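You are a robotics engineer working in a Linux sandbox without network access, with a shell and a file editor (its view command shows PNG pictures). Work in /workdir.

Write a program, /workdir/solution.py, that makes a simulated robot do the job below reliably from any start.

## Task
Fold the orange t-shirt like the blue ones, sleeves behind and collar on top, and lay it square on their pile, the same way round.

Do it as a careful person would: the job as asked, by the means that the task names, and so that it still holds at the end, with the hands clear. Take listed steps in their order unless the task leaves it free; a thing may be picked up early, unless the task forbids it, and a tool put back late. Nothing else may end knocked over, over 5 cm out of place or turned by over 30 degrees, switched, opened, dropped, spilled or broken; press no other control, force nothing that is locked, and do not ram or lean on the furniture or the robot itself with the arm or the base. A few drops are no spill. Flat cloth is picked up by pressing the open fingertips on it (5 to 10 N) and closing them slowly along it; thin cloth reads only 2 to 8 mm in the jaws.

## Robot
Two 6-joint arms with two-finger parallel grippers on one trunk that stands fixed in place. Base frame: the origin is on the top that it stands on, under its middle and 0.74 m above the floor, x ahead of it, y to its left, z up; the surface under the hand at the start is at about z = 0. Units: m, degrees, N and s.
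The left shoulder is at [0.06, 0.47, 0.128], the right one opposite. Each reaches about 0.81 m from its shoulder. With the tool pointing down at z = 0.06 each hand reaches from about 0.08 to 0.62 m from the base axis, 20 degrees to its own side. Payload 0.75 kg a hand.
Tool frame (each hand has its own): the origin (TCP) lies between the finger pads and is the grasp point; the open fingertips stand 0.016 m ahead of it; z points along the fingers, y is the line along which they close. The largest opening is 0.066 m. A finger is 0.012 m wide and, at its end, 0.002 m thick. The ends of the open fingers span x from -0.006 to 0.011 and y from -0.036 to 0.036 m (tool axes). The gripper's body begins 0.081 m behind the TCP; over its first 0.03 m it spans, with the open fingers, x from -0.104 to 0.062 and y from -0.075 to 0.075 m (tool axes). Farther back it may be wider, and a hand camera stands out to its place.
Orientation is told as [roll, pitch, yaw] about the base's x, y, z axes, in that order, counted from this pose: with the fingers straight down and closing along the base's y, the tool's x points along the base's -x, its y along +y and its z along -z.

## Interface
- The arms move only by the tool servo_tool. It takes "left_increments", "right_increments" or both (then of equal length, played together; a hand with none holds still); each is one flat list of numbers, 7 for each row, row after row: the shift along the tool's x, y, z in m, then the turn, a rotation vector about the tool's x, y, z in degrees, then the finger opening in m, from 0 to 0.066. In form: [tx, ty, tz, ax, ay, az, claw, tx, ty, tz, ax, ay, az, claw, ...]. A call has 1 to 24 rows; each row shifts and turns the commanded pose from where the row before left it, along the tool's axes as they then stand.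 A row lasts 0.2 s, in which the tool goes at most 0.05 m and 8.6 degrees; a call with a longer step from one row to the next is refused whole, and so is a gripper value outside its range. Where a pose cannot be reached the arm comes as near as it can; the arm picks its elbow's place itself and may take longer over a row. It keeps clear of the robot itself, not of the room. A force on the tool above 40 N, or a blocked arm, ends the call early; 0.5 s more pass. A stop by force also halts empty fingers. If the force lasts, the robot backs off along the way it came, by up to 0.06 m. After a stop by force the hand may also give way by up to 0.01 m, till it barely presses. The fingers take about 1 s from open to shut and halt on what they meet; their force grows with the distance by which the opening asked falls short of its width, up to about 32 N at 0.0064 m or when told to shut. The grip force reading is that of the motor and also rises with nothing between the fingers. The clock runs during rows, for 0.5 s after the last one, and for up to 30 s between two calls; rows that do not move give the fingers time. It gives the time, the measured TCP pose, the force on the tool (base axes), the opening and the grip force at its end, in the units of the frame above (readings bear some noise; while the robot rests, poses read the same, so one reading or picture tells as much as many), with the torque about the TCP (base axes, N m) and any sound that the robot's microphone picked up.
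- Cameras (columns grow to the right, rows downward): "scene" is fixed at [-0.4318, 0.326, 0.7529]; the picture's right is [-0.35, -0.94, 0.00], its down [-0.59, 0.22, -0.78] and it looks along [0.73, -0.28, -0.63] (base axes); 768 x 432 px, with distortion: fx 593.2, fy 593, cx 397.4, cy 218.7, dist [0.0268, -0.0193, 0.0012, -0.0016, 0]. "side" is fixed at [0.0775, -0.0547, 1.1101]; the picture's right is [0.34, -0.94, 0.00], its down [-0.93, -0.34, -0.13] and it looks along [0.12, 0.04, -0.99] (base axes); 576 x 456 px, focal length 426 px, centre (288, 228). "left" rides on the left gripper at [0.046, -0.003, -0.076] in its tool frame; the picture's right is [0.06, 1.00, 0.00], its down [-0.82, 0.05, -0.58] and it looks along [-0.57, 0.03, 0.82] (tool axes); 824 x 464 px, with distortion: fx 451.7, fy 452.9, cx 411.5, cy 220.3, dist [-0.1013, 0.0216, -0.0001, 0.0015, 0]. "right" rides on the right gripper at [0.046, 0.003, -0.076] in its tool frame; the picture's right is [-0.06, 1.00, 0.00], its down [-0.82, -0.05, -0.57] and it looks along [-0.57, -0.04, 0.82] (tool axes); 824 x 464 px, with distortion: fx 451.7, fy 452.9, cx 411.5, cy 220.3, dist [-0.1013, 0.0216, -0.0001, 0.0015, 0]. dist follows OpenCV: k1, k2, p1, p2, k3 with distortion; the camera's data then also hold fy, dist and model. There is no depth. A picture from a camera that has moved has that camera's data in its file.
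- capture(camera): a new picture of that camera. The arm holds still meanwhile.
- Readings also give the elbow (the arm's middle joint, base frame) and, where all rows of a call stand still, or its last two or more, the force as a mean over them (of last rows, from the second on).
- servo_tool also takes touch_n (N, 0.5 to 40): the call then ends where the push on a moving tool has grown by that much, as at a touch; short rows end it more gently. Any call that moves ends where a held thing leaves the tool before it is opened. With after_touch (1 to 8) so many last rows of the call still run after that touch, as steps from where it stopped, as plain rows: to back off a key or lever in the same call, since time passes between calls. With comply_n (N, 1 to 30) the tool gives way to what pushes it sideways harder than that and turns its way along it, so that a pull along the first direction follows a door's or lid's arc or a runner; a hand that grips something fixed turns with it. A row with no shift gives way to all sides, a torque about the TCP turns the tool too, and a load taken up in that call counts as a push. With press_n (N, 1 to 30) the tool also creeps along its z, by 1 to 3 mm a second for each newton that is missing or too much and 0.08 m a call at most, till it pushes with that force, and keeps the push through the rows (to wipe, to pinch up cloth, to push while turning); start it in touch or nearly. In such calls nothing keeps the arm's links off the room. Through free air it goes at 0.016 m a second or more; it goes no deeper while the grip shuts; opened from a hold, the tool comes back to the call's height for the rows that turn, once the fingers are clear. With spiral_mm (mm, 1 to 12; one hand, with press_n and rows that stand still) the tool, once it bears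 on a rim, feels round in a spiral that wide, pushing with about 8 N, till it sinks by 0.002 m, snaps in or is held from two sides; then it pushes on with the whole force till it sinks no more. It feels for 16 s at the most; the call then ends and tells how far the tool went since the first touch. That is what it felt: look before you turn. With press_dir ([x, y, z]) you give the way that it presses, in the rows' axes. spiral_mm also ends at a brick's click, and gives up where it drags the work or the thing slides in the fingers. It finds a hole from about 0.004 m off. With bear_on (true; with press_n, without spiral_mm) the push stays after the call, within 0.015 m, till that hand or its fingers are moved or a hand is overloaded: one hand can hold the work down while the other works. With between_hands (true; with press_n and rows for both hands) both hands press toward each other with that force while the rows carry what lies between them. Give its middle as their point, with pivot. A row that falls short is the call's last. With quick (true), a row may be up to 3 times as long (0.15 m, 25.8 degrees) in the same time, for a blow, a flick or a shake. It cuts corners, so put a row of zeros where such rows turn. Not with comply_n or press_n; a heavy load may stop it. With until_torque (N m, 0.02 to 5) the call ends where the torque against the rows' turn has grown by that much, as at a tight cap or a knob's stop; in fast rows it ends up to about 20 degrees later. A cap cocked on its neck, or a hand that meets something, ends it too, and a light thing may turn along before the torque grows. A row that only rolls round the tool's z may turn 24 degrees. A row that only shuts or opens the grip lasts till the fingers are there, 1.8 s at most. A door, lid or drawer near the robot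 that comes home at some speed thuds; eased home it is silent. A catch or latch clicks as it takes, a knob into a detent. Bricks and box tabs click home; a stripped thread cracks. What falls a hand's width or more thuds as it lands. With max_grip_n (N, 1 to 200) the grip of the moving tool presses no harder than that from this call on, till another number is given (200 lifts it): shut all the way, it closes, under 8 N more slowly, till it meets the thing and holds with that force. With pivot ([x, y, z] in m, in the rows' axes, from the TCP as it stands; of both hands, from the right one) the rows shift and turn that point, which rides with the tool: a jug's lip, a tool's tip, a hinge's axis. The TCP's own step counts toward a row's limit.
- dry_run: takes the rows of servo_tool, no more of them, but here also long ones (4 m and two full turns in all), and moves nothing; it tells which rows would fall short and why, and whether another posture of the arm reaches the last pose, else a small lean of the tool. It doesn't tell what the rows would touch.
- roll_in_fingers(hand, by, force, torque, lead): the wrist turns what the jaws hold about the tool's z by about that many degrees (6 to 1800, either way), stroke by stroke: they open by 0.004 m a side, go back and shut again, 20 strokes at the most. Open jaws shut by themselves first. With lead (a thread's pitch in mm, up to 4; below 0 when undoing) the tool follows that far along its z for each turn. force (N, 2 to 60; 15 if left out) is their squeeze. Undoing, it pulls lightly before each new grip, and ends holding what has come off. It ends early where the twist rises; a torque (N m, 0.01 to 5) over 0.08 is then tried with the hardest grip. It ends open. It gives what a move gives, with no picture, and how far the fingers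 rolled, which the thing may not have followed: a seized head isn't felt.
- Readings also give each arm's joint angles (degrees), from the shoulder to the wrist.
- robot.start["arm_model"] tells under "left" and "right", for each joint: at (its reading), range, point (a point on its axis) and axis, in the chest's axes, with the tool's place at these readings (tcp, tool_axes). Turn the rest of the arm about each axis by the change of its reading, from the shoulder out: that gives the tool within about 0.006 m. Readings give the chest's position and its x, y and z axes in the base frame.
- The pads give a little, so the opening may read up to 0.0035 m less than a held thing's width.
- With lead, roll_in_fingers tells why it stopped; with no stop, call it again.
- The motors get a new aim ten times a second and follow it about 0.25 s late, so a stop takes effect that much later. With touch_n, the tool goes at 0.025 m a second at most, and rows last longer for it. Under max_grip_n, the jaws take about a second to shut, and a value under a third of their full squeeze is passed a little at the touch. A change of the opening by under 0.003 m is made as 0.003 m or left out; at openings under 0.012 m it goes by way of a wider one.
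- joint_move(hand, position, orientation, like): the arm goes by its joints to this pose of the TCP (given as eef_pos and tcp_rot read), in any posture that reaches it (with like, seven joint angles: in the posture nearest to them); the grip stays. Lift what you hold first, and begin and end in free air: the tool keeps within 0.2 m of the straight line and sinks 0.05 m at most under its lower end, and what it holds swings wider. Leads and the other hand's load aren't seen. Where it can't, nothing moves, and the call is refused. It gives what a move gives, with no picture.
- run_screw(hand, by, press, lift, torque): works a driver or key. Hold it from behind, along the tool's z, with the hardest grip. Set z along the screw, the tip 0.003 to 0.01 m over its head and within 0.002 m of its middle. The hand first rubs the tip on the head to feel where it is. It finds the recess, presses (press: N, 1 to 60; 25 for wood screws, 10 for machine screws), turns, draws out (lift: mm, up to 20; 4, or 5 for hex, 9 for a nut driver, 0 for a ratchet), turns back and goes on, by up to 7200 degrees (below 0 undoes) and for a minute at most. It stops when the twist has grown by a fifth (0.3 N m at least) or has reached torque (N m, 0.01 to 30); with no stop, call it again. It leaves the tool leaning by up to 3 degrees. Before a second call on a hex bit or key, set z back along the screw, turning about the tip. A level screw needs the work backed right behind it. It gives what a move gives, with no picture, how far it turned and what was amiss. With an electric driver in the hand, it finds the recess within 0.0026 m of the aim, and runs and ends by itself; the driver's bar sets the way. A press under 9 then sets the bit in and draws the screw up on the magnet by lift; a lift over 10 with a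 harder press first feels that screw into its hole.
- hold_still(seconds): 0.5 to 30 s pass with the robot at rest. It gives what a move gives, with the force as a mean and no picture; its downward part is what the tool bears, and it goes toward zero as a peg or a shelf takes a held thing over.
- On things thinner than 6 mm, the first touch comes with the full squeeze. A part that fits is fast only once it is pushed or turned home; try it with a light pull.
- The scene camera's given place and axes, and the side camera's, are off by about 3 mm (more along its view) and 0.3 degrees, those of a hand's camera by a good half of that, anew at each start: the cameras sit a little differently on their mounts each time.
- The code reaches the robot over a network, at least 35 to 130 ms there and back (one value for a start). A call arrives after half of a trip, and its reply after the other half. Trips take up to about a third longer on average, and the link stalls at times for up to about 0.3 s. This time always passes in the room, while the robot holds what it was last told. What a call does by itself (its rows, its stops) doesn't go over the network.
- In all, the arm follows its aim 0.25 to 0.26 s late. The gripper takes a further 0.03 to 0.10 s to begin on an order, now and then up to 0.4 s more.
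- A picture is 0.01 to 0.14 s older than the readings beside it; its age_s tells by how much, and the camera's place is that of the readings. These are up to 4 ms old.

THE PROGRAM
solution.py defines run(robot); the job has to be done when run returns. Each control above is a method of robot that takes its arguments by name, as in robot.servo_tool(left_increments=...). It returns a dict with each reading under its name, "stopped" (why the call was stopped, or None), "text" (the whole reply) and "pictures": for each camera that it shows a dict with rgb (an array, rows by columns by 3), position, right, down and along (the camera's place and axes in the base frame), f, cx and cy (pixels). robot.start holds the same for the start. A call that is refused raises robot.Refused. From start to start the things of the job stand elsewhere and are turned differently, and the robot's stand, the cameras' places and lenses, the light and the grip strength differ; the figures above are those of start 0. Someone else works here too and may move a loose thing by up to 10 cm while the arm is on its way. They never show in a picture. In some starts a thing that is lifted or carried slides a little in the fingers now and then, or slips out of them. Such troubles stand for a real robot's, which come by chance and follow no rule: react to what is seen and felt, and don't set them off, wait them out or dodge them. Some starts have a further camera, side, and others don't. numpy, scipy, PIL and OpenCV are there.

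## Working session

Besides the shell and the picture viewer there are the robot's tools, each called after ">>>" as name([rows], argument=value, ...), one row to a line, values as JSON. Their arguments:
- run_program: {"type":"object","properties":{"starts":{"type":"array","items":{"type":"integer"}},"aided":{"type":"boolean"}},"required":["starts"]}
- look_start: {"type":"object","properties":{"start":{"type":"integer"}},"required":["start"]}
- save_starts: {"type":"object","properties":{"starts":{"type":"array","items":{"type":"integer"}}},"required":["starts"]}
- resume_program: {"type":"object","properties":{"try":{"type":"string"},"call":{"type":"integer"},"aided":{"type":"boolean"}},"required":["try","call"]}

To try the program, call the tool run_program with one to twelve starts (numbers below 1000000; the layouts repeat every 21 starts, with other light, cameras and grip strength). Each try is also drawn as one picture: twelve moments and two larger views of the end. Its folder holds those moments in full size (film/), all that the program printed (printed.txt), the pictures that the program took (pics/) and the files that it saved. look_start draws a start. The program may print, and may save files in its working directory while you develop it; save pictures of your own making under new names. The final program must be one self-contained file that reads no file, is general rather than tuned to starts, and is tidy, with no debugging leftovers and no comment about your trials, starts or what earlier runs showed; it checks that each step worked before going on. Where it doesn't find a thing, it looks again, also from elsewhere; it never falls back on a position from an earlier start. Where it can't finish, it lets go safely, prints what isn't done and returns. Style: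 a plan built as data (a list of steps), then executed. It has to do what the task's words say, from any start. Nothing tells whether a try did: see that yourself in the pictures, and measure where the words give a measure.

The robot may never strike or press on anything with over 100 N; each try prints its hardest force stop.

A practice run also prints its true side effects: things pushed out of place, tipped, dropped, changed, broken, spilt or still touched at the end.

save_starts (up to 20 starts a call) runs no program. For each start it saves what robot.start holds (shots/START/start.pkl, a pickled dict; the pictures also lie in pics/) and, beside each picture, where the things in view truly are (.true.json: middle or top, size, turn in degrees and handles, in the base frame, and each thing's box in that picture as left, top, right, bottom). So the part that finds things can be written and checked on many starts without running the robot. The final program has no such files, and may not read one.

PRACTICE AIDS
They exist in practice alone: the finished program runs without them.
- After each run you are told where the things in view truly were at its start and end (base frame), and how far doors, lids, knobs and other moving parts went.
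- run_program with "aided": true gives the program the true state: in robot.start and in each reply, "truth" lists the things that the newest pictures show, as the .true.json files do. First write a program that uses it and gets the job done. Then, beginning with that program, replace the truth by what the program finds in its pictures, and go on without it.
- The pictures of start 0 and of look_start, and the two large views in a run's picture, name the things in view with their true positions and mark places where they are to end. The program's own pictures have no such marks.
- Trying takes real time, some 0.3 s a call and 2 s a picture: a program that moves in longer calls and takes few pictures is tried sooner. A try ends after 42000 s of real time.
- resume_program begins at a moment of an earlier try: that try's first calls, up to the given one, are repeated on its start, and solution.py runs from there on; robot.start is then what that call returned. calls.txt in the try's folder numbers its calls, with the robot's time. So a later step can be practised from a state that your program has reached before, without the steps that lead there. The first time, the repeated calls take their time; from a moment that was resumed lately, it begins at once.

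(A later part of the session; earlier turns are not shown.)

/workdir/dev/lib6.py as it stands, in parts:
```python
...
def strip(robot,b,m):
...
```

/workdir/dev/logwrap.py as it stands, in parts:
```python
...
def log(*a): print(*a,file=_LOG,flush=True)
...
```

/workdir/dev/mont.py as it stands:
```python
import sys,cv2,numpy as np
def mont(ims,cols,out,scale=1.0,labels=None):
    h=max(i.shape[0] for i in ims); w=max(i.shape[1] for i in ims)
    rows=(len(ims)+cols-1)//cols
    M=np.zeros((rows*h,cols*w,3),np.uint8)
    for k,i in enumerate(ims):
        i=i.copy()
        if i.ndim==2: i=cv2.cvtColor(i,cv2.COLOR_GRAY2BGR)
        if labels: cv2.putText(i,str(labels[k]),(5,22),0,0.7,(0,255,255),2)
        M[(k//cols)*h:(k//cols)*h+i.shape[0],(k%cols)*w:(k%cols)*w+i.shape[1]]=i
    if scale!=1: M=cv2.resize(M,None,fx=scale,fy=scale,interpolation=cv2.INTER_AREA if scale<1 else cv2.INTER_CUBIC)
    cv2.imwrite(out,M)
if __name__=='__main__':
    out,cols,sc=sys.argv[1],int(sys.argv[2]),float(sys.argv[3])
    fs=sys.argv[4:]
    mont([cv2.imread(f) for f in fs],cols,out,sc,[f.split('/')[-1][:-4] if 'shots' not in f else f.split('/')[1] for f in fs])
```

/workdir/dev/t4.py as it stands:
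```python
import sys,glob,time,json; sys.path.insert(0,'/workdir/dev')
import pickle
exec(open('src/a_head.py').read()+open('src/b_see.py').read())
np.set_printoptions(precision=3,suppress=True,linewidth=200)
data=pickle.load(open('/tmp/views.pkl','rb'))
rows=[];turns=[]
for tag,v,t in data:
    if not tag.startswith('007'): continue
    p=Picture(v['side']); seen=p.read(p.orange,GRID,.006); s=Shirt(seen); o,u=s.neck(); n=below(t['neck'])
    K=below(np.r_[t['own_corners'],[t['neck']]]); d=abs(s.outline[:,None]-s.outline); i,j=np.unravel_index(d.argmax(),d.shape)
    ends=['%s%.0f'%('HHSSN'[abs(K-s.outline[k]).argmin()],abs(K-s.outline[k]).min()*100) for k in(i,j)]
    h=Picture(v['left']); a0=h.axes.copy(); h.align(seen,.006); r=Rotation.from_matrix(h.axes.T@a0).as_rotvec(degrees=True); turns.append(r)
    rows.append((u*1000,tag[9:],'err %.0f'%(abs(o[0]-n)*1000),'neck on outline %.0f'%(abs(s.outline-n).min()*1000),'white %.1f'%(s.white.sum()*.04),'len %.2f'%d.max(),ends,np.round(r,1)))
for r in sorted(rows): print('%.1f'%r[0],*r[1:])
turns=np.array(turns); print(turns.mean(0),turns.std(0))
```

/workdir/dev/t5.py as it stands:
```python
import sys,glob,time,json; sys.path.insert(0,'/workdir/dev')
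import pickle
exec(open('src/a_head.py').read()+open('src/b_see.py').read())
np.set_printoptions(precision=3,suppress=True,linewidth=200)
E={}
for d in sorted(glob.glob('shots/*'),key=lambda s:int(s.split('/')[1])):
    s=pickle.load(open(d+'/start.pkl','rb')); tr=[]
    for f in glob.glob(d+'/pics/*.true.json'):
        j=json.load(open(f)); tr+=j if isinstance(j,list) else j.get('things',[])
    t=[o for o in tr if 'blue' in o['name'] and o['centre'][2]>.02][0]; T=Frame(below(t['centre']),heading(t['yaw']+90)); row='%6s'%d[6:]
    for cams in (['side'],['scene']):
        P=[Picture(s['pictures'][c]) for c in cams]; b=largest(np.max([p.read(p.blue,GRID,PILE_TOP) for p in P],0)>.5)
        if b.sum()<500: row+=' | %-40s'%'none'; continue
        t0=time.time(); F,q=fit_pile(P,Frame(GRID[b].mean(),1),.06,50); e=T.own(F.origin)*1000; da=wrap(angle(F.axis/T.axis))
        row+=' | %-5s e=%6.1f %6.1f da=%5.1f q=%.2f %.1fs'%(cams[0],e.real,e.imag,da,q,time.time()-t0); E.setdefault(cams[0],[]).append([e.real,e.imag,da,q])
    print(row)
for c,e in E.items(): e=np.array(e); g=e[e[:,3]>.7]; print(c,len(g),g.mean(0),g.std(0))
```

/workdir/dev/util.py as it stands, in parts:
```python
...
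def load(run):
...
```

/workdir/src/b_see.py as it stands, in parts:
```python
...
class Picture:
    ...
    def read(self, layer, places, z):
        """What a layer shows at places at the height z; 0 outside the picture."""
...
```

View /workdir/view/a.png

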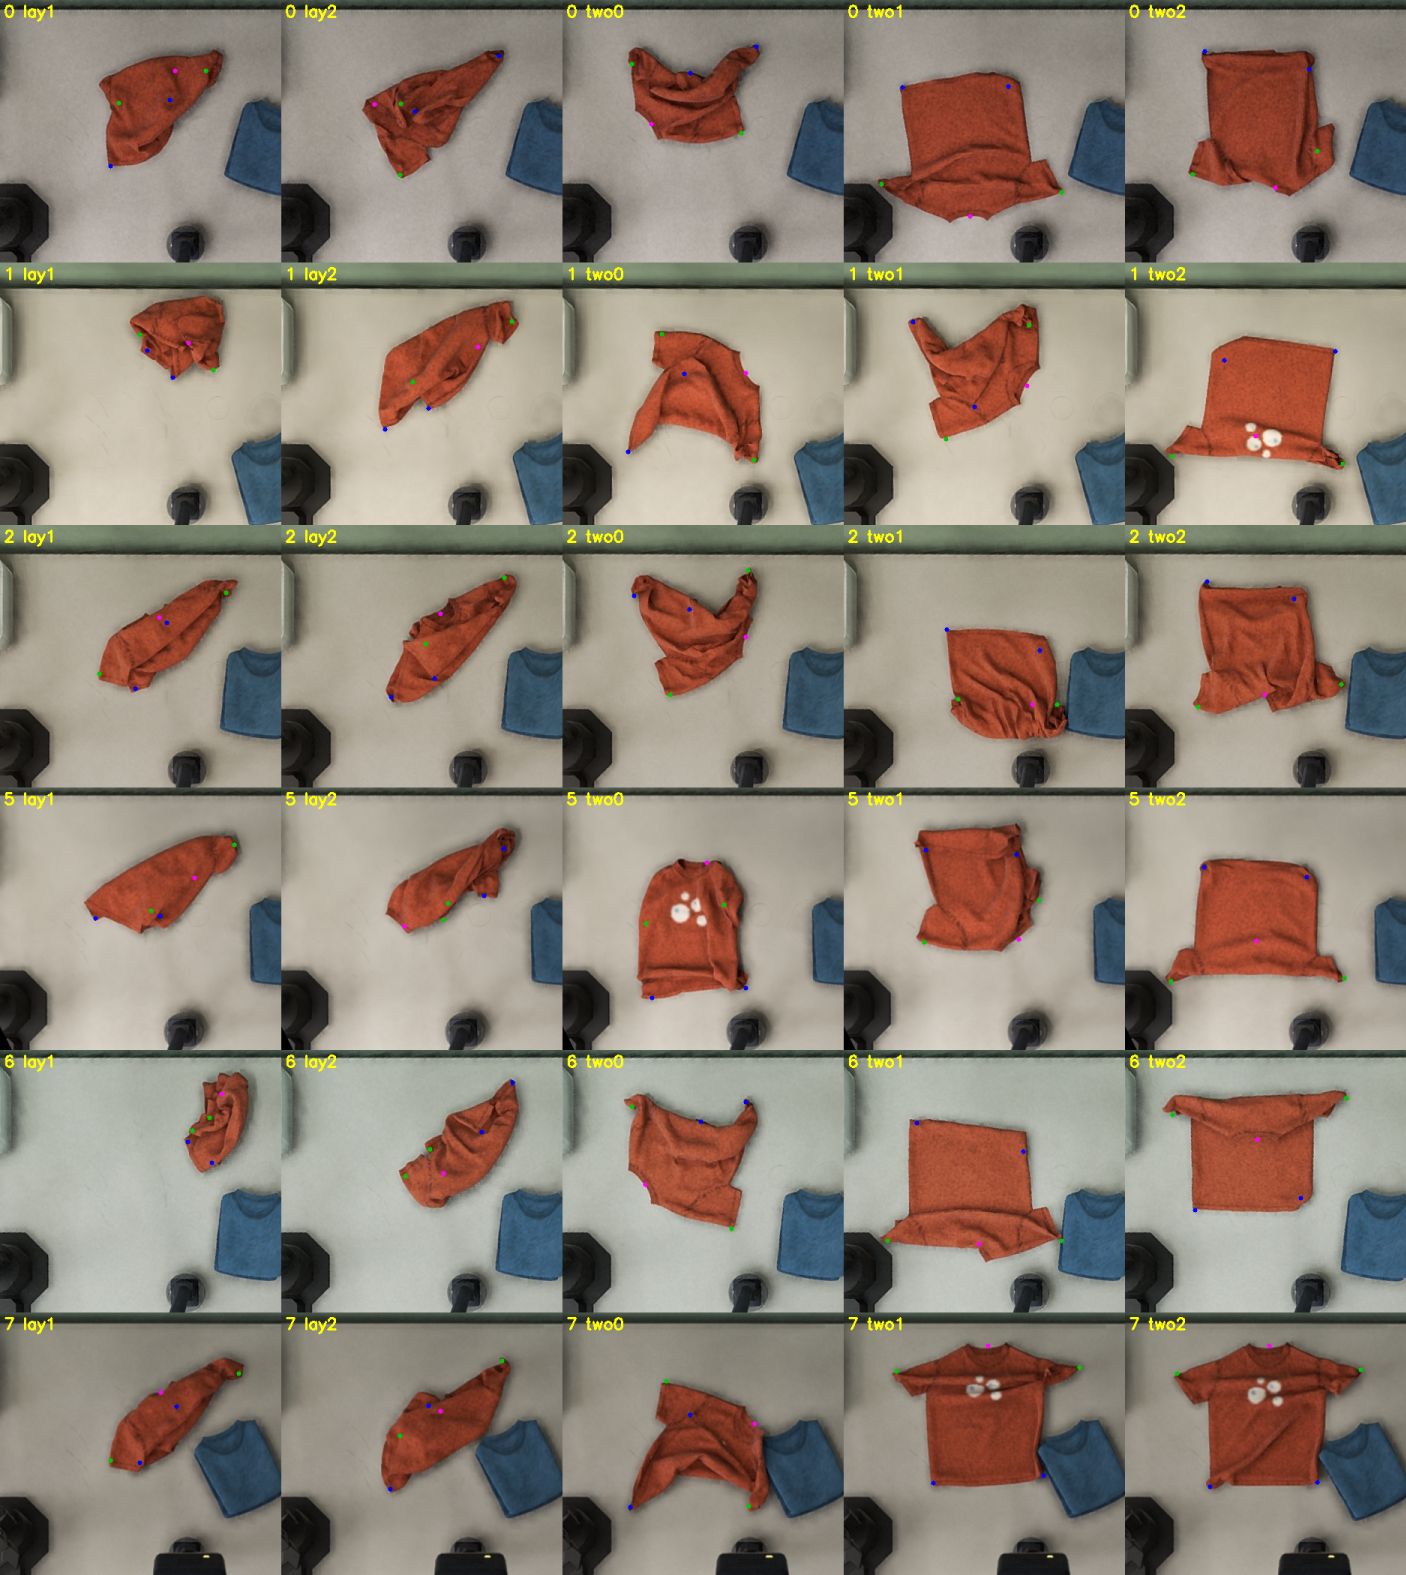

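View /workdir/view/b.png

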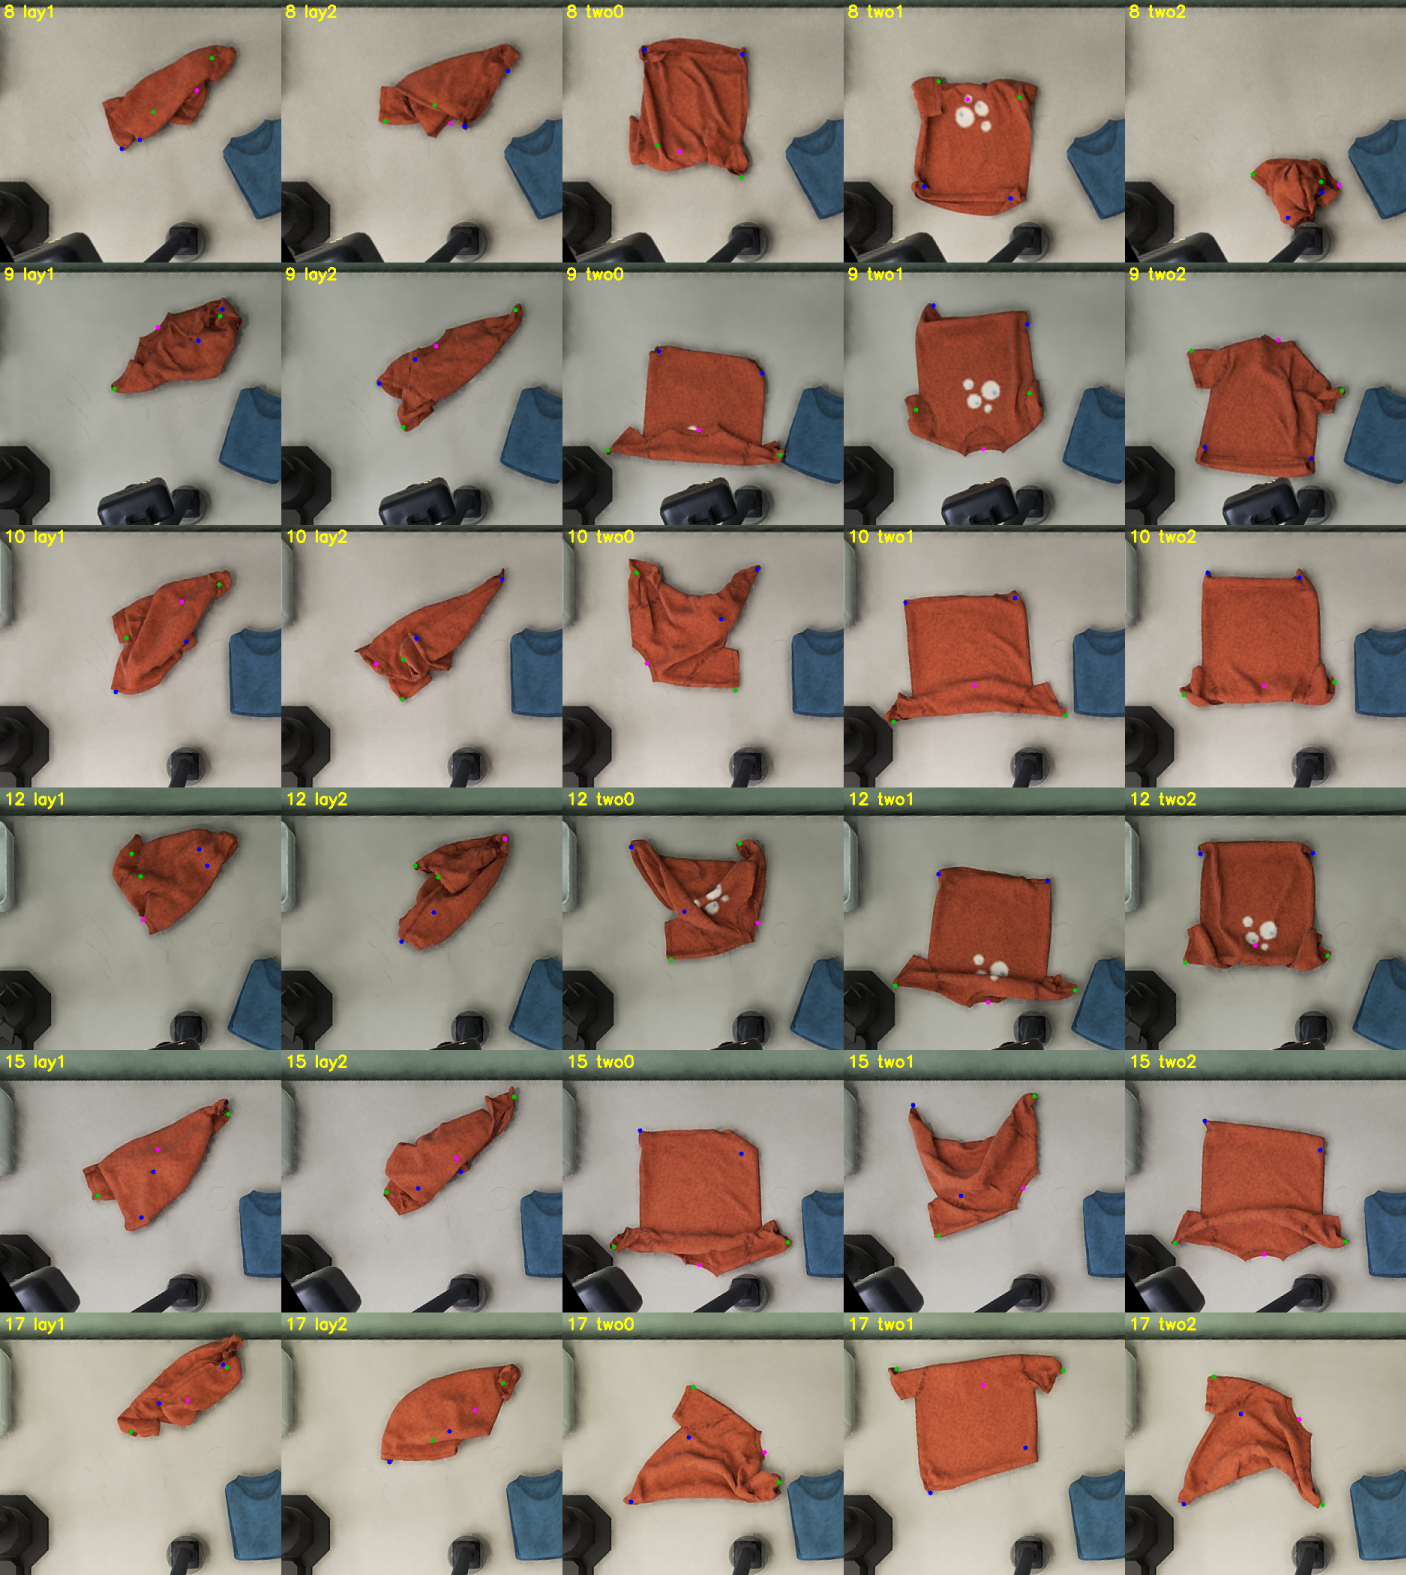

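```bash
cd /workdir; cat > dev/t6.py <<'E'
import sys,glob; sys.path.insert(0,'/workdir/dev')
from util import *
from scipy.spatial.transform import Rotation as Rot
R0=np.diag([-1.,1,-1])
import re
rows=[]
for r in sorted(glob.glob('runs/0*_start*')):
    try: T=open(r+'/log.txt').read()
    except: continue
    for m in re.finditer(r'(\w[\w ]*?) t=[\d.]+ (left|right) \[([^\]]*)\] \[([^\]]*)\] err mm \[([^\]]*)\]',T):
        tag,h,p,a,e=m.groups(); p,a,e=[np.array(x.split(),float) for x in(p,a,e)]
        if tag.strip() in('press','shut'): continue
        d=p[:2]-[.06,.47 if h=='left' else -.47]; rr=np.hypot(*d); u=d/rr
        rows.append((h,tag.strip(),rr,p[2],e[:2]@u,e[1]*u[0]-e[0]*u[1],e[2],a[0]))
for h in('left','right'):
  for lo in np.arange(.2,.82,.08):
    A=np.array([r[2:] for r in rows if r[0]==h and lo<=r[2]<lo+.08 and r[3]>.06])
    if len(A): print(h,'%.2f'%lo,len(A),'z',np.percentile(A[:,4],[10,50,90]),'rad',np.percentile(A[:,2],[10,50,90]),'tan',np.percentile(A[:,3],[10,50,90]))
E
python3 dev/t6.py; cut -c1-170 runs/035_start7/log.txt; cut -c1-170 runs/033_start7/log.txt | grep ' z[012]'; python3 - <<'E'
import sys; sys.path.insert(0,'/workdir/dev')
from util import *
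for n,name,kw,d in load('runs/029_start7'):
    if name=='servo_tool' and n<25: print(n,d['time'],d['left_eef_pos'],d['left_tcp_rot'],d['right_eef_pos'],d['right_tcp_rot'],d['left_opening'])
print(d.keys() if isinstance(d,dict) else '')
L=load('runs/029_start7'); print(L[0][3].keys()); print(L[0][3]['text'])
E
```

```text
left 0.20 33 z [-7.98 -5.6  -2.6 ] rad [-4.706 -0.587  5.401] tan [-4.086  0.     3.866]
left 0.28 29 z [-10.14  -7.6   -4.52] rad [-5.57  -3.903 -2.511] tan [-2.075  2.644  4.453]
left 0.36 47 z [-10.26  -4.4   -0.86] rad [-5.205 -1.174  5.771] tan [-10.947  -2.591   0.923]
left 0.44 3 z [-11.84  -8.4   -7.04] rad [-0.27   2.061  3.783] tan [-2.788 -0.751  2.149]
left 0.52 34 z [-12.94 -10.7    0.28] rad [-3.711 -1.11   2.234] tan [-6.398 -0.344  2.716]
left 0.60 23 z [-19.34  -8.8   -3.42] rad [-1.513 -0.069  2.66 ] tan [-16.491  -7.776   3.096]
left 0.68 2 z [-12.9 -10.5  -8.1] rad [-1.809 -1.618 -1.428] tan [-12.044 -11.673 -11.301]
left 0.76 2 z [-15.05 -14.05 -13.05] rad [0.124 0.178 0.231] tan [-18.587 -17.466 -16.344]
right 0.20 28 z [-2.81 -0.25  2.55] rad [-2.575  0.983  2.691] tan [-4.639 -0.179  1.695]
right 0.28 15 z [-4.42 -3.6   4.76] rad [-3.471 -2.275  1.969] tan [-9.46  -7.056  1.845]
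right 0.36 9 z [-15.04  -1.7    0.14] rad [-6.683 -3.249  2.788] tan [-0.231  1.143  2.999]
right 0.44 28 z [-20.01 -15.3   -9.1 ] rad [-1.409  6.938  9.648] tan [-0.144  4.444 14.248]
right 0.52 30 z [-23.13 -11.95   0.38] rad [-2.773  3.043  7.729] tan [-1.273  4.601  7.496]
right 0.60 24 z [-26.97 -19.65  -7.13] rad [-2.476  2.689  8.914] tan [-2.461  0.991  8.982]
right 0.68 8 z [-30.03 -12.25  -1.96] rad [-2.711 -0.344  2.553] tan [-5.69   1.857  4.476]
#2 t=169.3 real=1 begin hem [[0.264, 0.293, 0.002], [0.468, 0.079, 0.002]] slv [[0.521, 0.011, 0.004], [0.193, 0.25, 0.001]] neck [0.392, 0.237, 0.002] open 0.54
frame [0.241 0.072] 45.77823944242141 width [[-0.161 -0.196 -0.224 -0.237 -0.161 -0.05 ]
 [ 0.159  0.178  0.193  0.187  0.132  0.064]] len [0.212 0.225 0.221 0.224 0.213]
L 0.22433578618677968
    offset [ 0. -1.] agree 0.98
    offset [0. 0.] agree 0.97
    aim {'left': array([-2.344, -2.328]), 'right': array([-3.419,  1.912])}
    aim {'left': array([-2.003, -1.015]), 'right': array([-2.775,  2.521])}
    aim {'left': array([ 0.581, -0.035]), 'right': array([-2.673,  0.442])}
    landed {'left': array([-2.408,  3.184]), 'right': array([ -2.269, -10.116])} 0
    shut t=184.1 left [0.3   0.26  0.019] [  1. -12.  87.] err mm [ 6.4 -1.7 11. ] F [-1.5, 1.8, 17.1] op 0.0071 16.5
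    shut t=184.1 right [0.182 0.164 0.029] [ 21. -13. -29.] err mm [ 3.4  6.1 16.5] F [-0.2, 9.8, 14.9] op 0.0047 10.5
    lifted t=184.8 left [0.292 0.266 0.033] [ -2. -12.  87.] err mm [-2.   4.3 -6.4] F [0.5, -0.1, -5.7] op 0.0068 16.1
    lifted t=184.8 right [0.182 0.154 0.036] [ 18. -13. -30.] err mm [  2.6  -3.8 -12.6] F [-2.2, -17.8, -0.4] op 0.0043 9.2
    trim {'left': array([0.005, 0.002, 0.005]), 'right': array([-0.002, -0.006,  0.012])}
    z0 t=192.1 left [ 0.379 -0.238  0.172] [ 86. -12.  92.] err mm [-14.6  -6.7 -12.8] F [-6.3, 11.4, 6.8] op 0.005 33.6
    z0 t=192.1 right [ 0.24  -0.333  0.209] [22. -4. -7.] err mm [1.6 2.4 2.4] F [5.4, 4.8, 3.7] op 0.0043 8.7
#16 t=192.1 real=245 hang z0 hem [[0.387, -0.257, 0.13], [0.295, -0.152, 0.06]] slv [[0.242, -0.091, 0.044], [0.312, -0.226, 0.055]] neck [0.423, -0.249, 0.107] open 0.28
    z1 t=194.5 left [ 0.31  -0.141  0.164] [ 33. -12.  95.] err mm [-15.   -6.9 -22.7] F [-3.6, 2.8, -4.7] op 0.0047 33.0
    z1 t=194.5 right [ 0.17  -0.235  0.195] [ 18. -14. -33.] err mm [ 3.2 -3.1 -2.1] F [3.2, -3.5, -1.9] op 0.0043 8.5
#18 t=194.5 real=280 hang z1 hem [[0.318, -0.162, 0.101], [0.296, -0.162, 0.058]] slv [[0.251, -0.096, 0.044], [0.294, -0.227, 0.048]] neck [0.353, -0.154, 0.077] open 0.
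    z2 t=196.9 left [ 0.241 -0.025  0.069] [44. -6. 95.] err mm [ -6.5  -2.  -10.8] F [3.3, -11.8, -3.5] op 0.0047 32.9
    z2 t=196.9 right [ 0.099 -0.125  0.087] [  5. -25. -51.] err mm [ 9.3 -4.2 -4.3] F [4.7, -5.9, -1.2] op 0.0043 8.6
#20 t=196.9 real=315 hang z2 hem [[0.272, -0.078, 0.05], [0.288, -0.144, 0.046]] slv [[0.25, -0.095, 0.042], [0.273, -0.164, 0.053]] neck [0.317, -0.078, 0.041] open 0.29
#25 t=207.6 real=402 done hem [[0.271, -0.077, 0.052], [0.288, -0.144, 0.046]] slv [[0.251, -0.095, 0.043], [0.273, -0.165, 0.052]] neck [0.315, -0.079, 0.042] open 0.3
#27 t=210.8 real=405 close done hem [[0.271, -0.077, 0.052], [0.288, -0.144, 0.046]] slv [[0.251, -0.095, 0.043], [0.273, -0.165, 0.052]] neck [0.315, -0.079, 0.042] open
    z0 t=190.9 left [ 0.329 -0.147  0.226] [ 45. -12.  97.] err mm [-16.3  -5.1  -8.8] F [-10.6, 14.5, -4.9] op 0.0065 17.4
    z0 t=190.9 right [ 0.196 -0.25   0.245] [ 20. -11. -23.] err mm [ 1.2  3.  -0.1] F [2.1, 9.1, 4.0] op 0.0037 12.1
#16 t=190.9 real=170 hang z0 hem [[0.339, -0.162, 0.181], [0.28, -0.136, 0.052]] slv [[0.226, -0.093, 0.044], [0.279, -0.167, 0.084]] neck [0.371, -0.152, 0.142] open 0.1
    z1 t=193.0 left [ 0.304 -0.123  0.117] [ 23. -10.  95.] err mm [-12.2  -4.4  -5.5] F [-1.7, -0.5, 2.1] op 0.0062 16.4
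    z1 t=193.0 right [ 0.162 -0.216  0.131] [ 18. -15. -36.] err mm [ 4.6 -1.1  2.3] F [3.5, 1.2, 4.1] op 0.0037 11.9
#18 t=193.0 real=190 hang z1 hem [[0.319, -0.142, 0.072], [0.279, -0.142, 0.046]] slv [[0.225, -0.094, 0.044], [0.281, -0.173, 0.05]] neck [0.362, -0.152, 0.048] open 0.2
    z2 t=195.1 left [ 0.241 -0.023  0.069] [44. -6. 95.] err mm [ -7.1  -1.2 -11.5] F [3.2, -12.0, -3.5] op 0.0065 16.5
    z2 t=195.1 right [ 0.099 -0.124  0.086] [  5. -25. -51.] err mm [ 8.8 -3.  -4.2] F [5.5, -5.8, -1.8] op 0.0037 12.1
#20 t=195.1 real=217 hang z2 hem [[0.268, -0.056, 0.057], [0.279, -0.139, 0.046]] slv [[0.226, -0.093, 0.043], [0.276, -0.132, 0.054]] neck [0.313, -0.073, 0.04] open 0.2
3 143.2 [0.3656, 0.2564, 0.0505] [0.6, 0.3, -90.2] [0.3662, -0.0104, 0.0482] [-0.6, 0.7, 89.9] 0.035
6 144.1 [0.3655, 0.2553, 0.0451] [0.7, 0.2, -90.4] [0.3641, -0.008, 0.0371] [-0.3, 1.3, 90.2] 0.035
7 144.8 [0.3626, 0.2534, 0.0406] [0.7, 0.2, -91.0] [0.3642, -0.0024, 0.0313] [-0.3, 1.3, 90.5] 0.035
8 146.3 [0.3645, 0.2515, 0.0181] [1.2, -0.2, -91.0] [0.3664, 0.0024, 0.0204] [-1.0, 0.6, 90.7] 0.0325
9 147.1 [0.3644, 0.2515, 0.0181] [1.2, -0.2, -91.0] [0.3673, 0.004, 0.0201] [-1.3, 0.2, 90.8] 0.0322
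12 152.8 [0.3641, 0.2497, 0.0181] [1.3, -0.3, -91.3] [0.3687, 0.0054, 0.0201] [-1.6, -0.4, 90.9] 0.004
13 153.5 [0.3566, 0.2557, 0.0304] [-0.8, 1.3, -91.3] [0.3636, -0.0022, 0.0263] [0.0, 2.0, 90.8] 0.0034
14 157.7 [0.3056, 0.3629, 0.2711] [0.0, 0.8, -47.3] [0.4944, 0.1665, 0.2448] [-99.0, -7.7, 147.0] 0.0034
15 161.1 [0.131, 0.1874, 0.0287] [26.0, 0.2, -46.8] [0.3279, -0.0062, 0.0338] [-40.8, 1.1, 136.7] 0.0034
16 163.1 [0.1314, 0.1869, 0.0287] [26.1, 0.1, -46.9] [0.3274, -0.0079, 0.0348] [-41.0, 1.3, 137.0] 0.0205
17 164.7 [0.1155, 0.1755, 0.1173] [27.1, 1.2, -49.2] [0.3126, -0.0342, 0.1056] [-38.7, 2.0, 136.4] 0.0205
18 169.2 [0.2467, 0.6179, 0.2963] [-0.5, -19.5, 38.6] [0.2687, -0.5485, 0.2984] [0.2, -20.1, -20.2] 0.066
21 174.1 [0.2995, 0.2674, 0.0491] [-0.2, 11.1, 46.7] [0.1886, 0.149, 0.0419] [-1.6, -22.0, 47.0] 0.0409
24 175.5 [0.2994, 0.2657, 0.0435] [-0.4, 11.1, 46.8] [0.1886, 0.1522, 0.0315] [-1.8, -21.4, 46.9] 0.0409
dict_keys(['stopped', 'text', 'time', 'left_eef_pos', 'left_tcp_rot', 'left_wrist_force', 'left_wrist_torque', 'left_opening', 'left_gripper_force', 'left_joint angles', 'left_elbow', 'right_eef_pos', 'right_tcp_rot', 'right_wrist_force', 'right_wrist_torque', 'right_opening', 'right_gripper_force', 'right_joint angles', 'right_elbow', "right joints allow a turn about the tool's z of", 'chest position', 'chest axes', 'truth'])
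dict_keys(['stopped', 'text', 'time', 'left_eef_pos', 'left_tcp_rot', 'left_wrist_force', 'left_wrist_torque', 'left_opening', 'left_gripper_force', 'left_joint angles', 'left_elbow', 'right_eef_pos', 'right_tcp_rot', 'right_wrist_force', 'right_wrist_torque', 'right_opening', 'right_gripper_force', 'right_joint angles', 'right_elbow', 'chest position', 'chest axes', 'taken', 'truth', 'arm_model', 'pictures'])
taken
```

```bash
cd /workdir; ls /tmp/views.pkl || python3 dev/t1.py >/dev/null; python3 dev/t4.py | sort -k3,3 -k1,1n | cut -c1-110; python3 dev/t5.py | cut -c1-130 | head -24
```

```text
/tmp/views.pkl
[ 0.918  0.408 -1.125] [2.535 1.162 2.226]
5.7 9 lay1 err 11 neck on outline 3 white 0.0 len 0.39 ['H5', 'S1'] [1.9 0.6 1.1]
8.1 12 lay1 err 256 neck on outline 4 white 0.0 len 0.34 ['H11', 'S7'] [ 0.8  2.2 -4.4]
8.7 0 lay1 err 130 neck on outline 41 white 0.0 len 0.42 ['S6', 'H0'] [ 5.   1.2 -3.1]
8.9 1 lay1 err 117 neck on outline 55 white 0.0 len 0.26 ['S1', 'S4'] [ 1.9  1.7 -3.3]
8.9 7 lay1 err 88 neck on outline 3 white 0.0 len 0.44 ['S2', 'S1'] [0.1 1.2 1.9]
9.4 10 lay1 err 75 neck on outline 55 white 0.0 len 0.44 ['S4', 'H1'] [-1.8  0.4 -3.2]
9.4 17 lay1 err 124 neck on outline 44 white 0.0 len 0.40 ['H8', 'S2'] [ 3.8 -0.6 -1.7]
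9.4 5 lay1 err 87 neck on outline 34 white 0.0 len 0.43 ['S0', 'H4'] [-1.7  0.2  1.9]
10.1 8 lay1 err 185 neck on outline 28 white 0.0 len 0.40 ['S6', 'H2'] [ 0.1 -2.   0.7]
10.5 15 lay1 err 118 neck on outline 45 white 0.0 len 0.44 ['S3', 'S2'] [-2.5  1.2 -1.6]
10.5 2 lay1 err 128 neck on outline 16 white 0.0 len 0.45 ['S4', 'S1'] [ 4.9 -1.2  1.4]
13.2 6 lay1 err 78 neck on outline 35 white 0.0 len 0.28 ['N7', 'H4'] [-1.5 -0.  -0.5]
7.6 0 lay2 err 53 neck on outline 18 white 0.0 len 0.43 ['H1', 'S0'] [ 5.   1.1 -3.2]
7.6 2 lay2 err 13 neck on outline 6 white 0.0 len 0.46 ['S3', 'H1'] [ 4.9 -1.6  0.2]
8.0 1 lay2 err 185 neck on outline 21 white 0.0 len 0.47 ['S5', 'H1'] [ 1.9  1.8 -3.1]
8.0 17 lay2 err 78 neck on outline 61 white 0.0 len 0.43 ['S6', 'H2'] [ 3.9 -0.9 -2.2]
8.4 9 lay2 err 99 neck on outline 8 white 0.0 len 0.45 ['S2', 'S1'] [2.3 0.4 0.2]
9.3 12 lay2 err 273 neck on outline 9 white 0.0 len 0.40 ['N1', 'H1'] [ 1.1  2.2 -4.6]
9.6 7 lay2 err 117 neck on outline 29 white 0.0 len 0.47 ['S1', 'H0'] [0.1 1.  1.2]
9.7 15 lay2 err 56 neck on outline 35 white 0.0 len 0.45 ['S2', 'S6'] [-2.6  0.9 -2.2]
9.8 6 lay2 err 157 neck on outline 62 white 0.0 len 0.41 ['H0', 'S8'] [-1.5  0.7  1. ]
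9.9 10 lay2 err 81 neck on outline 12 white 0.0 len 0.45 ['H2', 'N6'] [-1.7  0.1 -4. ]
10.1 8 lay2 err 171 neck on outline 3 white 0.0 len 0.41 ['H5', 'S1'] [ 0.2 -2.1  0. ]
10.4 5 lay2 err 139 neck on outline 5 white 0.0 len 0.40 ['H5', 'N5'] [-1.7  0.   1.7]
1.1 6 two0 err 0 neck on outline 0 white 0.0 len 0.44 ['S1', 'S2'] [-1.5  0.7  0.6]
3.3 10 two0 err 6 neck on outline 2 white 0.0 len 0.44 ['S1', 'S4'] [-1.7  0.4 -3.5]
3.6 1 two0 err 5 neck on outline 2 white 0.0 len 0.44 ['S1', 'S2'] [ 1.9  1.5 -4. ]
5.9 2 two0 err 7 neck on outline 1 white 0.0 len 0.40 ['S1', 'S1'] [ 4.9 -1.4  0.4]
7.0 5 two0 err 190 neck on outline 2 white 37.1 len 0.41 ['N4', 'H2'] [-1.5  0.2  2.3]
7.2 7 two0 err 15 neck on outline 1 white 0.0 len 0.42 ['S3', 'S1'] [0.1 1.2 1.1]
7.3 0 two0 err 10 neck on outline 2 white 0.0 len 0.37 ['S1', 'S3'] [ 5.   0.9 -3.3]
7.8 12 two0 err 9 neck on outline 2 white 21.4 len 0.42 ['N5', 'H1'] [ 0.8  2.  -4.5]
8.1 15 two0 err 11 neck on outline 3 white 0.0 len 0.50 ['S1', 'H1'] [-2.8  1.1 -1.5]
9.8 8 two0 err 262 neck on outline 46 white 0.0 len 0.43 ['S1', 'H1'] [ 0.  -2.  -0.3]
10.9 17 two0 err 108 neck on outline 5 white 0.0 len 0.42 ['S1', 'H2'] [ 3.7 -0.8 -2.6]
11.6 9 two0 err 218 neck on outline 86 white 1.7 len 0.47 ['S1', 'S1'] [2.  0.7 0.9]
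2.0 15 two1 err 3 neck on outline 3 white 0.0 len 0.46 ['S1', 'S1'] [-2.6  1.2 -1.1]
2.3 1 two1 err 6 neck on outline 6 white 0.0 len 0.42 ['S5', 'S1'] [ 1.7  1.6 -3.5]
4.0 0 two1 err 3 neck on outline 2 white 0.0 len 0.51 ['S0', 'H0'] [ 4.9  1.  -3.7]
5.1 9 two1 err 4 neck on outline 0 white 42.5 len 0.44 ['H3', 'S6'] [2.  0.8 0.9]
6.7 7 two1 err 10 neck on outline 10 white 28.6 len 0.50 ['S0', 'H1'] [0.1 1.1 1.7]
6.9 5 two1 err 98 neck on outline 7 white 0.0 len 0.40 ['H8', 'S2'] [-1.7  0.2  2.6]
8.4 8 two1 err 261 neck on outline 42 white 43.1 len 0.43 ['S5', 'H3'] [ 0.2 -2.2 -0.3]
9.6 17 two1 err 238 neck on outline 66 white 0.0 len 0.49 ['S2', 'H1'] [ 3.7 -0.8 -2.3]
9.8 12 two1 err 14 neck on outline 2 white 24.0 len 0.50 ['H1', 'S1'] [ 1.   2.2 -4.8]
10.0 6 two1 err 309 neck on outline 13 white 0.0 len 0.50 ['S1', 'H2'] [-1.6  0.7  0.7]
10.2 10 two1 err 242 neck on outline 74 white 0.0 len 0.52 ['S1', 'H0'] [-1.9  0.4 -3.9]
10.3 2 two1 err 169 neck on outline 60 white 0.0 len 0.41 ['S8', 'H1'] [ 5.1 -1.5 -0.5]
2.8 17 two2 err 6 neck on outline 3 white 0.0 len 0.45 ['S1', 'S1'] [ 3.8 -0.7 -2.7]
4.8 7 two2 err 10 neck on outline 8 white 35.0 len 0.51 ['S1', 'H1'] [0.1 1.1 1.8]
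5.2 15 two2 err 6 neck on outline 3 white 0.0 len 0.50 ['S0', 'H1'] [-2.9  1.4 -1.1]
7.9 9 two2 err 5 neck on outline 5 white 0.0 len 0.46 ['H4', 'S1'] [2.  0.8 0.9]
8.5 8 two2 err 149 neck on outline 3 white 0.0 len 0.24 ['N2', 'S0'] [0. 0. 0.]
8.7 10 two2 err 122 neck on outline 44 white 0.0 len 0.47 ['S5', 'H0'] [-1.8  0.3 -3.3]
8.7 12 two2 err 110 neck on outline 52 white 35.2 len 0.46 ['S2', 'H2'] [ 0.7  2.1 -4.7]
9.9 2 two2 err 266 neck on outline 5 white 0.0 len 0.46 ['S1', 'H2'] [ 4.9 -1.5  0.3]
10.0 1 two2 err 264 neck on outline 44 white 36.4 len 0.52 ['H0', 'S2'] [ 1.7  1.6 -3.7]
10.2 6 two2 err 202 neck on outline 113 white 0.0 len 0.50 ['S1', 'H1'] [-1.4  0.6  0.4]
11.3 5 two2 err 221 neck on outline 89 white 0.0 len 0.48 ['S1', 'H1'] [-1.6  0.2  2.2]
11.9 0 two2 err 333 neck on outline 5 white 0.0 len 0.45 ['H4', 'S1'] [ 5.   1.1 -3.5]
     0 | side  e=  -3.4    1.0 da=  0.4 q=0.84 0.1s | scene e= -10.0    3.5 da=  2.9 q=0.60 0.1s
     1 | side  e=   5.4   -2.7 da= -1.2 q=0.88 0.1s | scene e= -20.0   17.2 da= -0.8 q=0.52 0.1s
     2 | side  e=  -7.5   -3.7 da= -0.3 q=0.87 0.1s | scene e=   0.2    0.3 da=  4.6 q=0.47 0.1s
     3 | side  e=  -4.4    7.6 da=  0.1 q=0.80 0.1s | none                                    
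     4 | side  e=  -1.1   -3.2 da=  0.1 q=0.76 0.1s | scene e= -16.1    6.4 da= -0.0 q=0.59 0.1s
     5 | side  e=  -0.9    3.9 da=  0.3 q=0.68 0.1s | scene e=  -0.7   10.0 da= -5.5 q=0.52 0.1s
     6 | side  e=  -0.7    1.0 da=  0.6 q=0.92 0.1s | scene e= -13.1    4.6 da=  2.5 q=0.56 0.1s
     7 | side  e=  -8.8    0.1 da=  1.8 q=0.78 0.1s | scene e=   5.1    1.0 da=  0.5 q=0.85 0.1s
     8 | side  e=  -4.1   -3.5 da=  0.2 q=0.81 0.1s | scene e=   9.8   17.7 da= -1.3 q=0.52 0.1s
     9 | side  e=  -3.2   -6.5 da= -0.6 q=0.79 0.1s | scene e=  -8.5   -7.4 da=  1.5 q=0.55 0.1s
    10 | side  e=   1.3   -1.2 da= -0.5 q=0.93 0.1s | scene e=   0.9  -16.9 da= -1.5 q=0.35 0.1s
    11 | side  e=  -3.6   -5.1 da= -0.0 q=0.46 0.1s | scene e=  -7.1   15.4 da= -1.9 q=0.44 0.1s
    12 | side  e=  -1.5   -3.7 da= -0.3 q=0.82 0.1s | scene e= -21.4    2.1 da= -0.1 q=0.69 0.1s
    13 | side  e=  -4.8   -1.3 da= -0.3 q=0.90 0.1s | scene e= -21.7   -8.3 da=  1.0 q=0.62 0.1s
    14 | side  e=  -7.4   -2.3 da=  1.1 q=0.71 0.1s | scene e= -10.6    8.2 da=  1.7 q=0.70 0.1s
    15 | side  e=  -8.4   -2.8 da=  1.0 q=0.77 0.1s | scene e=  -8.9   -2.2 da=  1.3 q=0.61 0.1s
    16 | side  e=  -3.3   -6.8 da=  1.0 q=0.71 0.1s | scene e=  -3.9    7.3 da= -0.9 q=0.52 0.1s
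    17 | side  e=  -0.7    0.4 da=  0.1 q=0.89 0.1s | scene e=  -5.7   10.9 da= -1.0 q=0.47 0.1s
    18 | side  e=  -2.5   -6.3 da= -0.8 q=0.36 0.1s | none                                    
    19 | side  e=  -2.1   -2.7 da=  2.0 q=0.67 0.1s | none                                    
    20 | side  e=  -0.5    8.5 da=  2.7 q=0.70 0.1s | scene e=  -7.6   -2.9 da=  1.3 q=0.30 0.1s
    21 | side  e=   1.4   -5.2 da= -0.1 q=0.87 0.1s | scene e=  -8.5    5.5 da=  1.7 q=0.69 0.1s
    22 | side  e=  -4.7   -5.2 da= -0.6 q=0.83 0.1s | scene e=  25.1   10.8 da=-18.2 q=0.16 0.1s
    23 | side  e=  -2.6    5.6 da= -1.4 q=0.64 0.1s | scene e= -12.8   11.7 da= -3.4 q=0.48 0.1s
```

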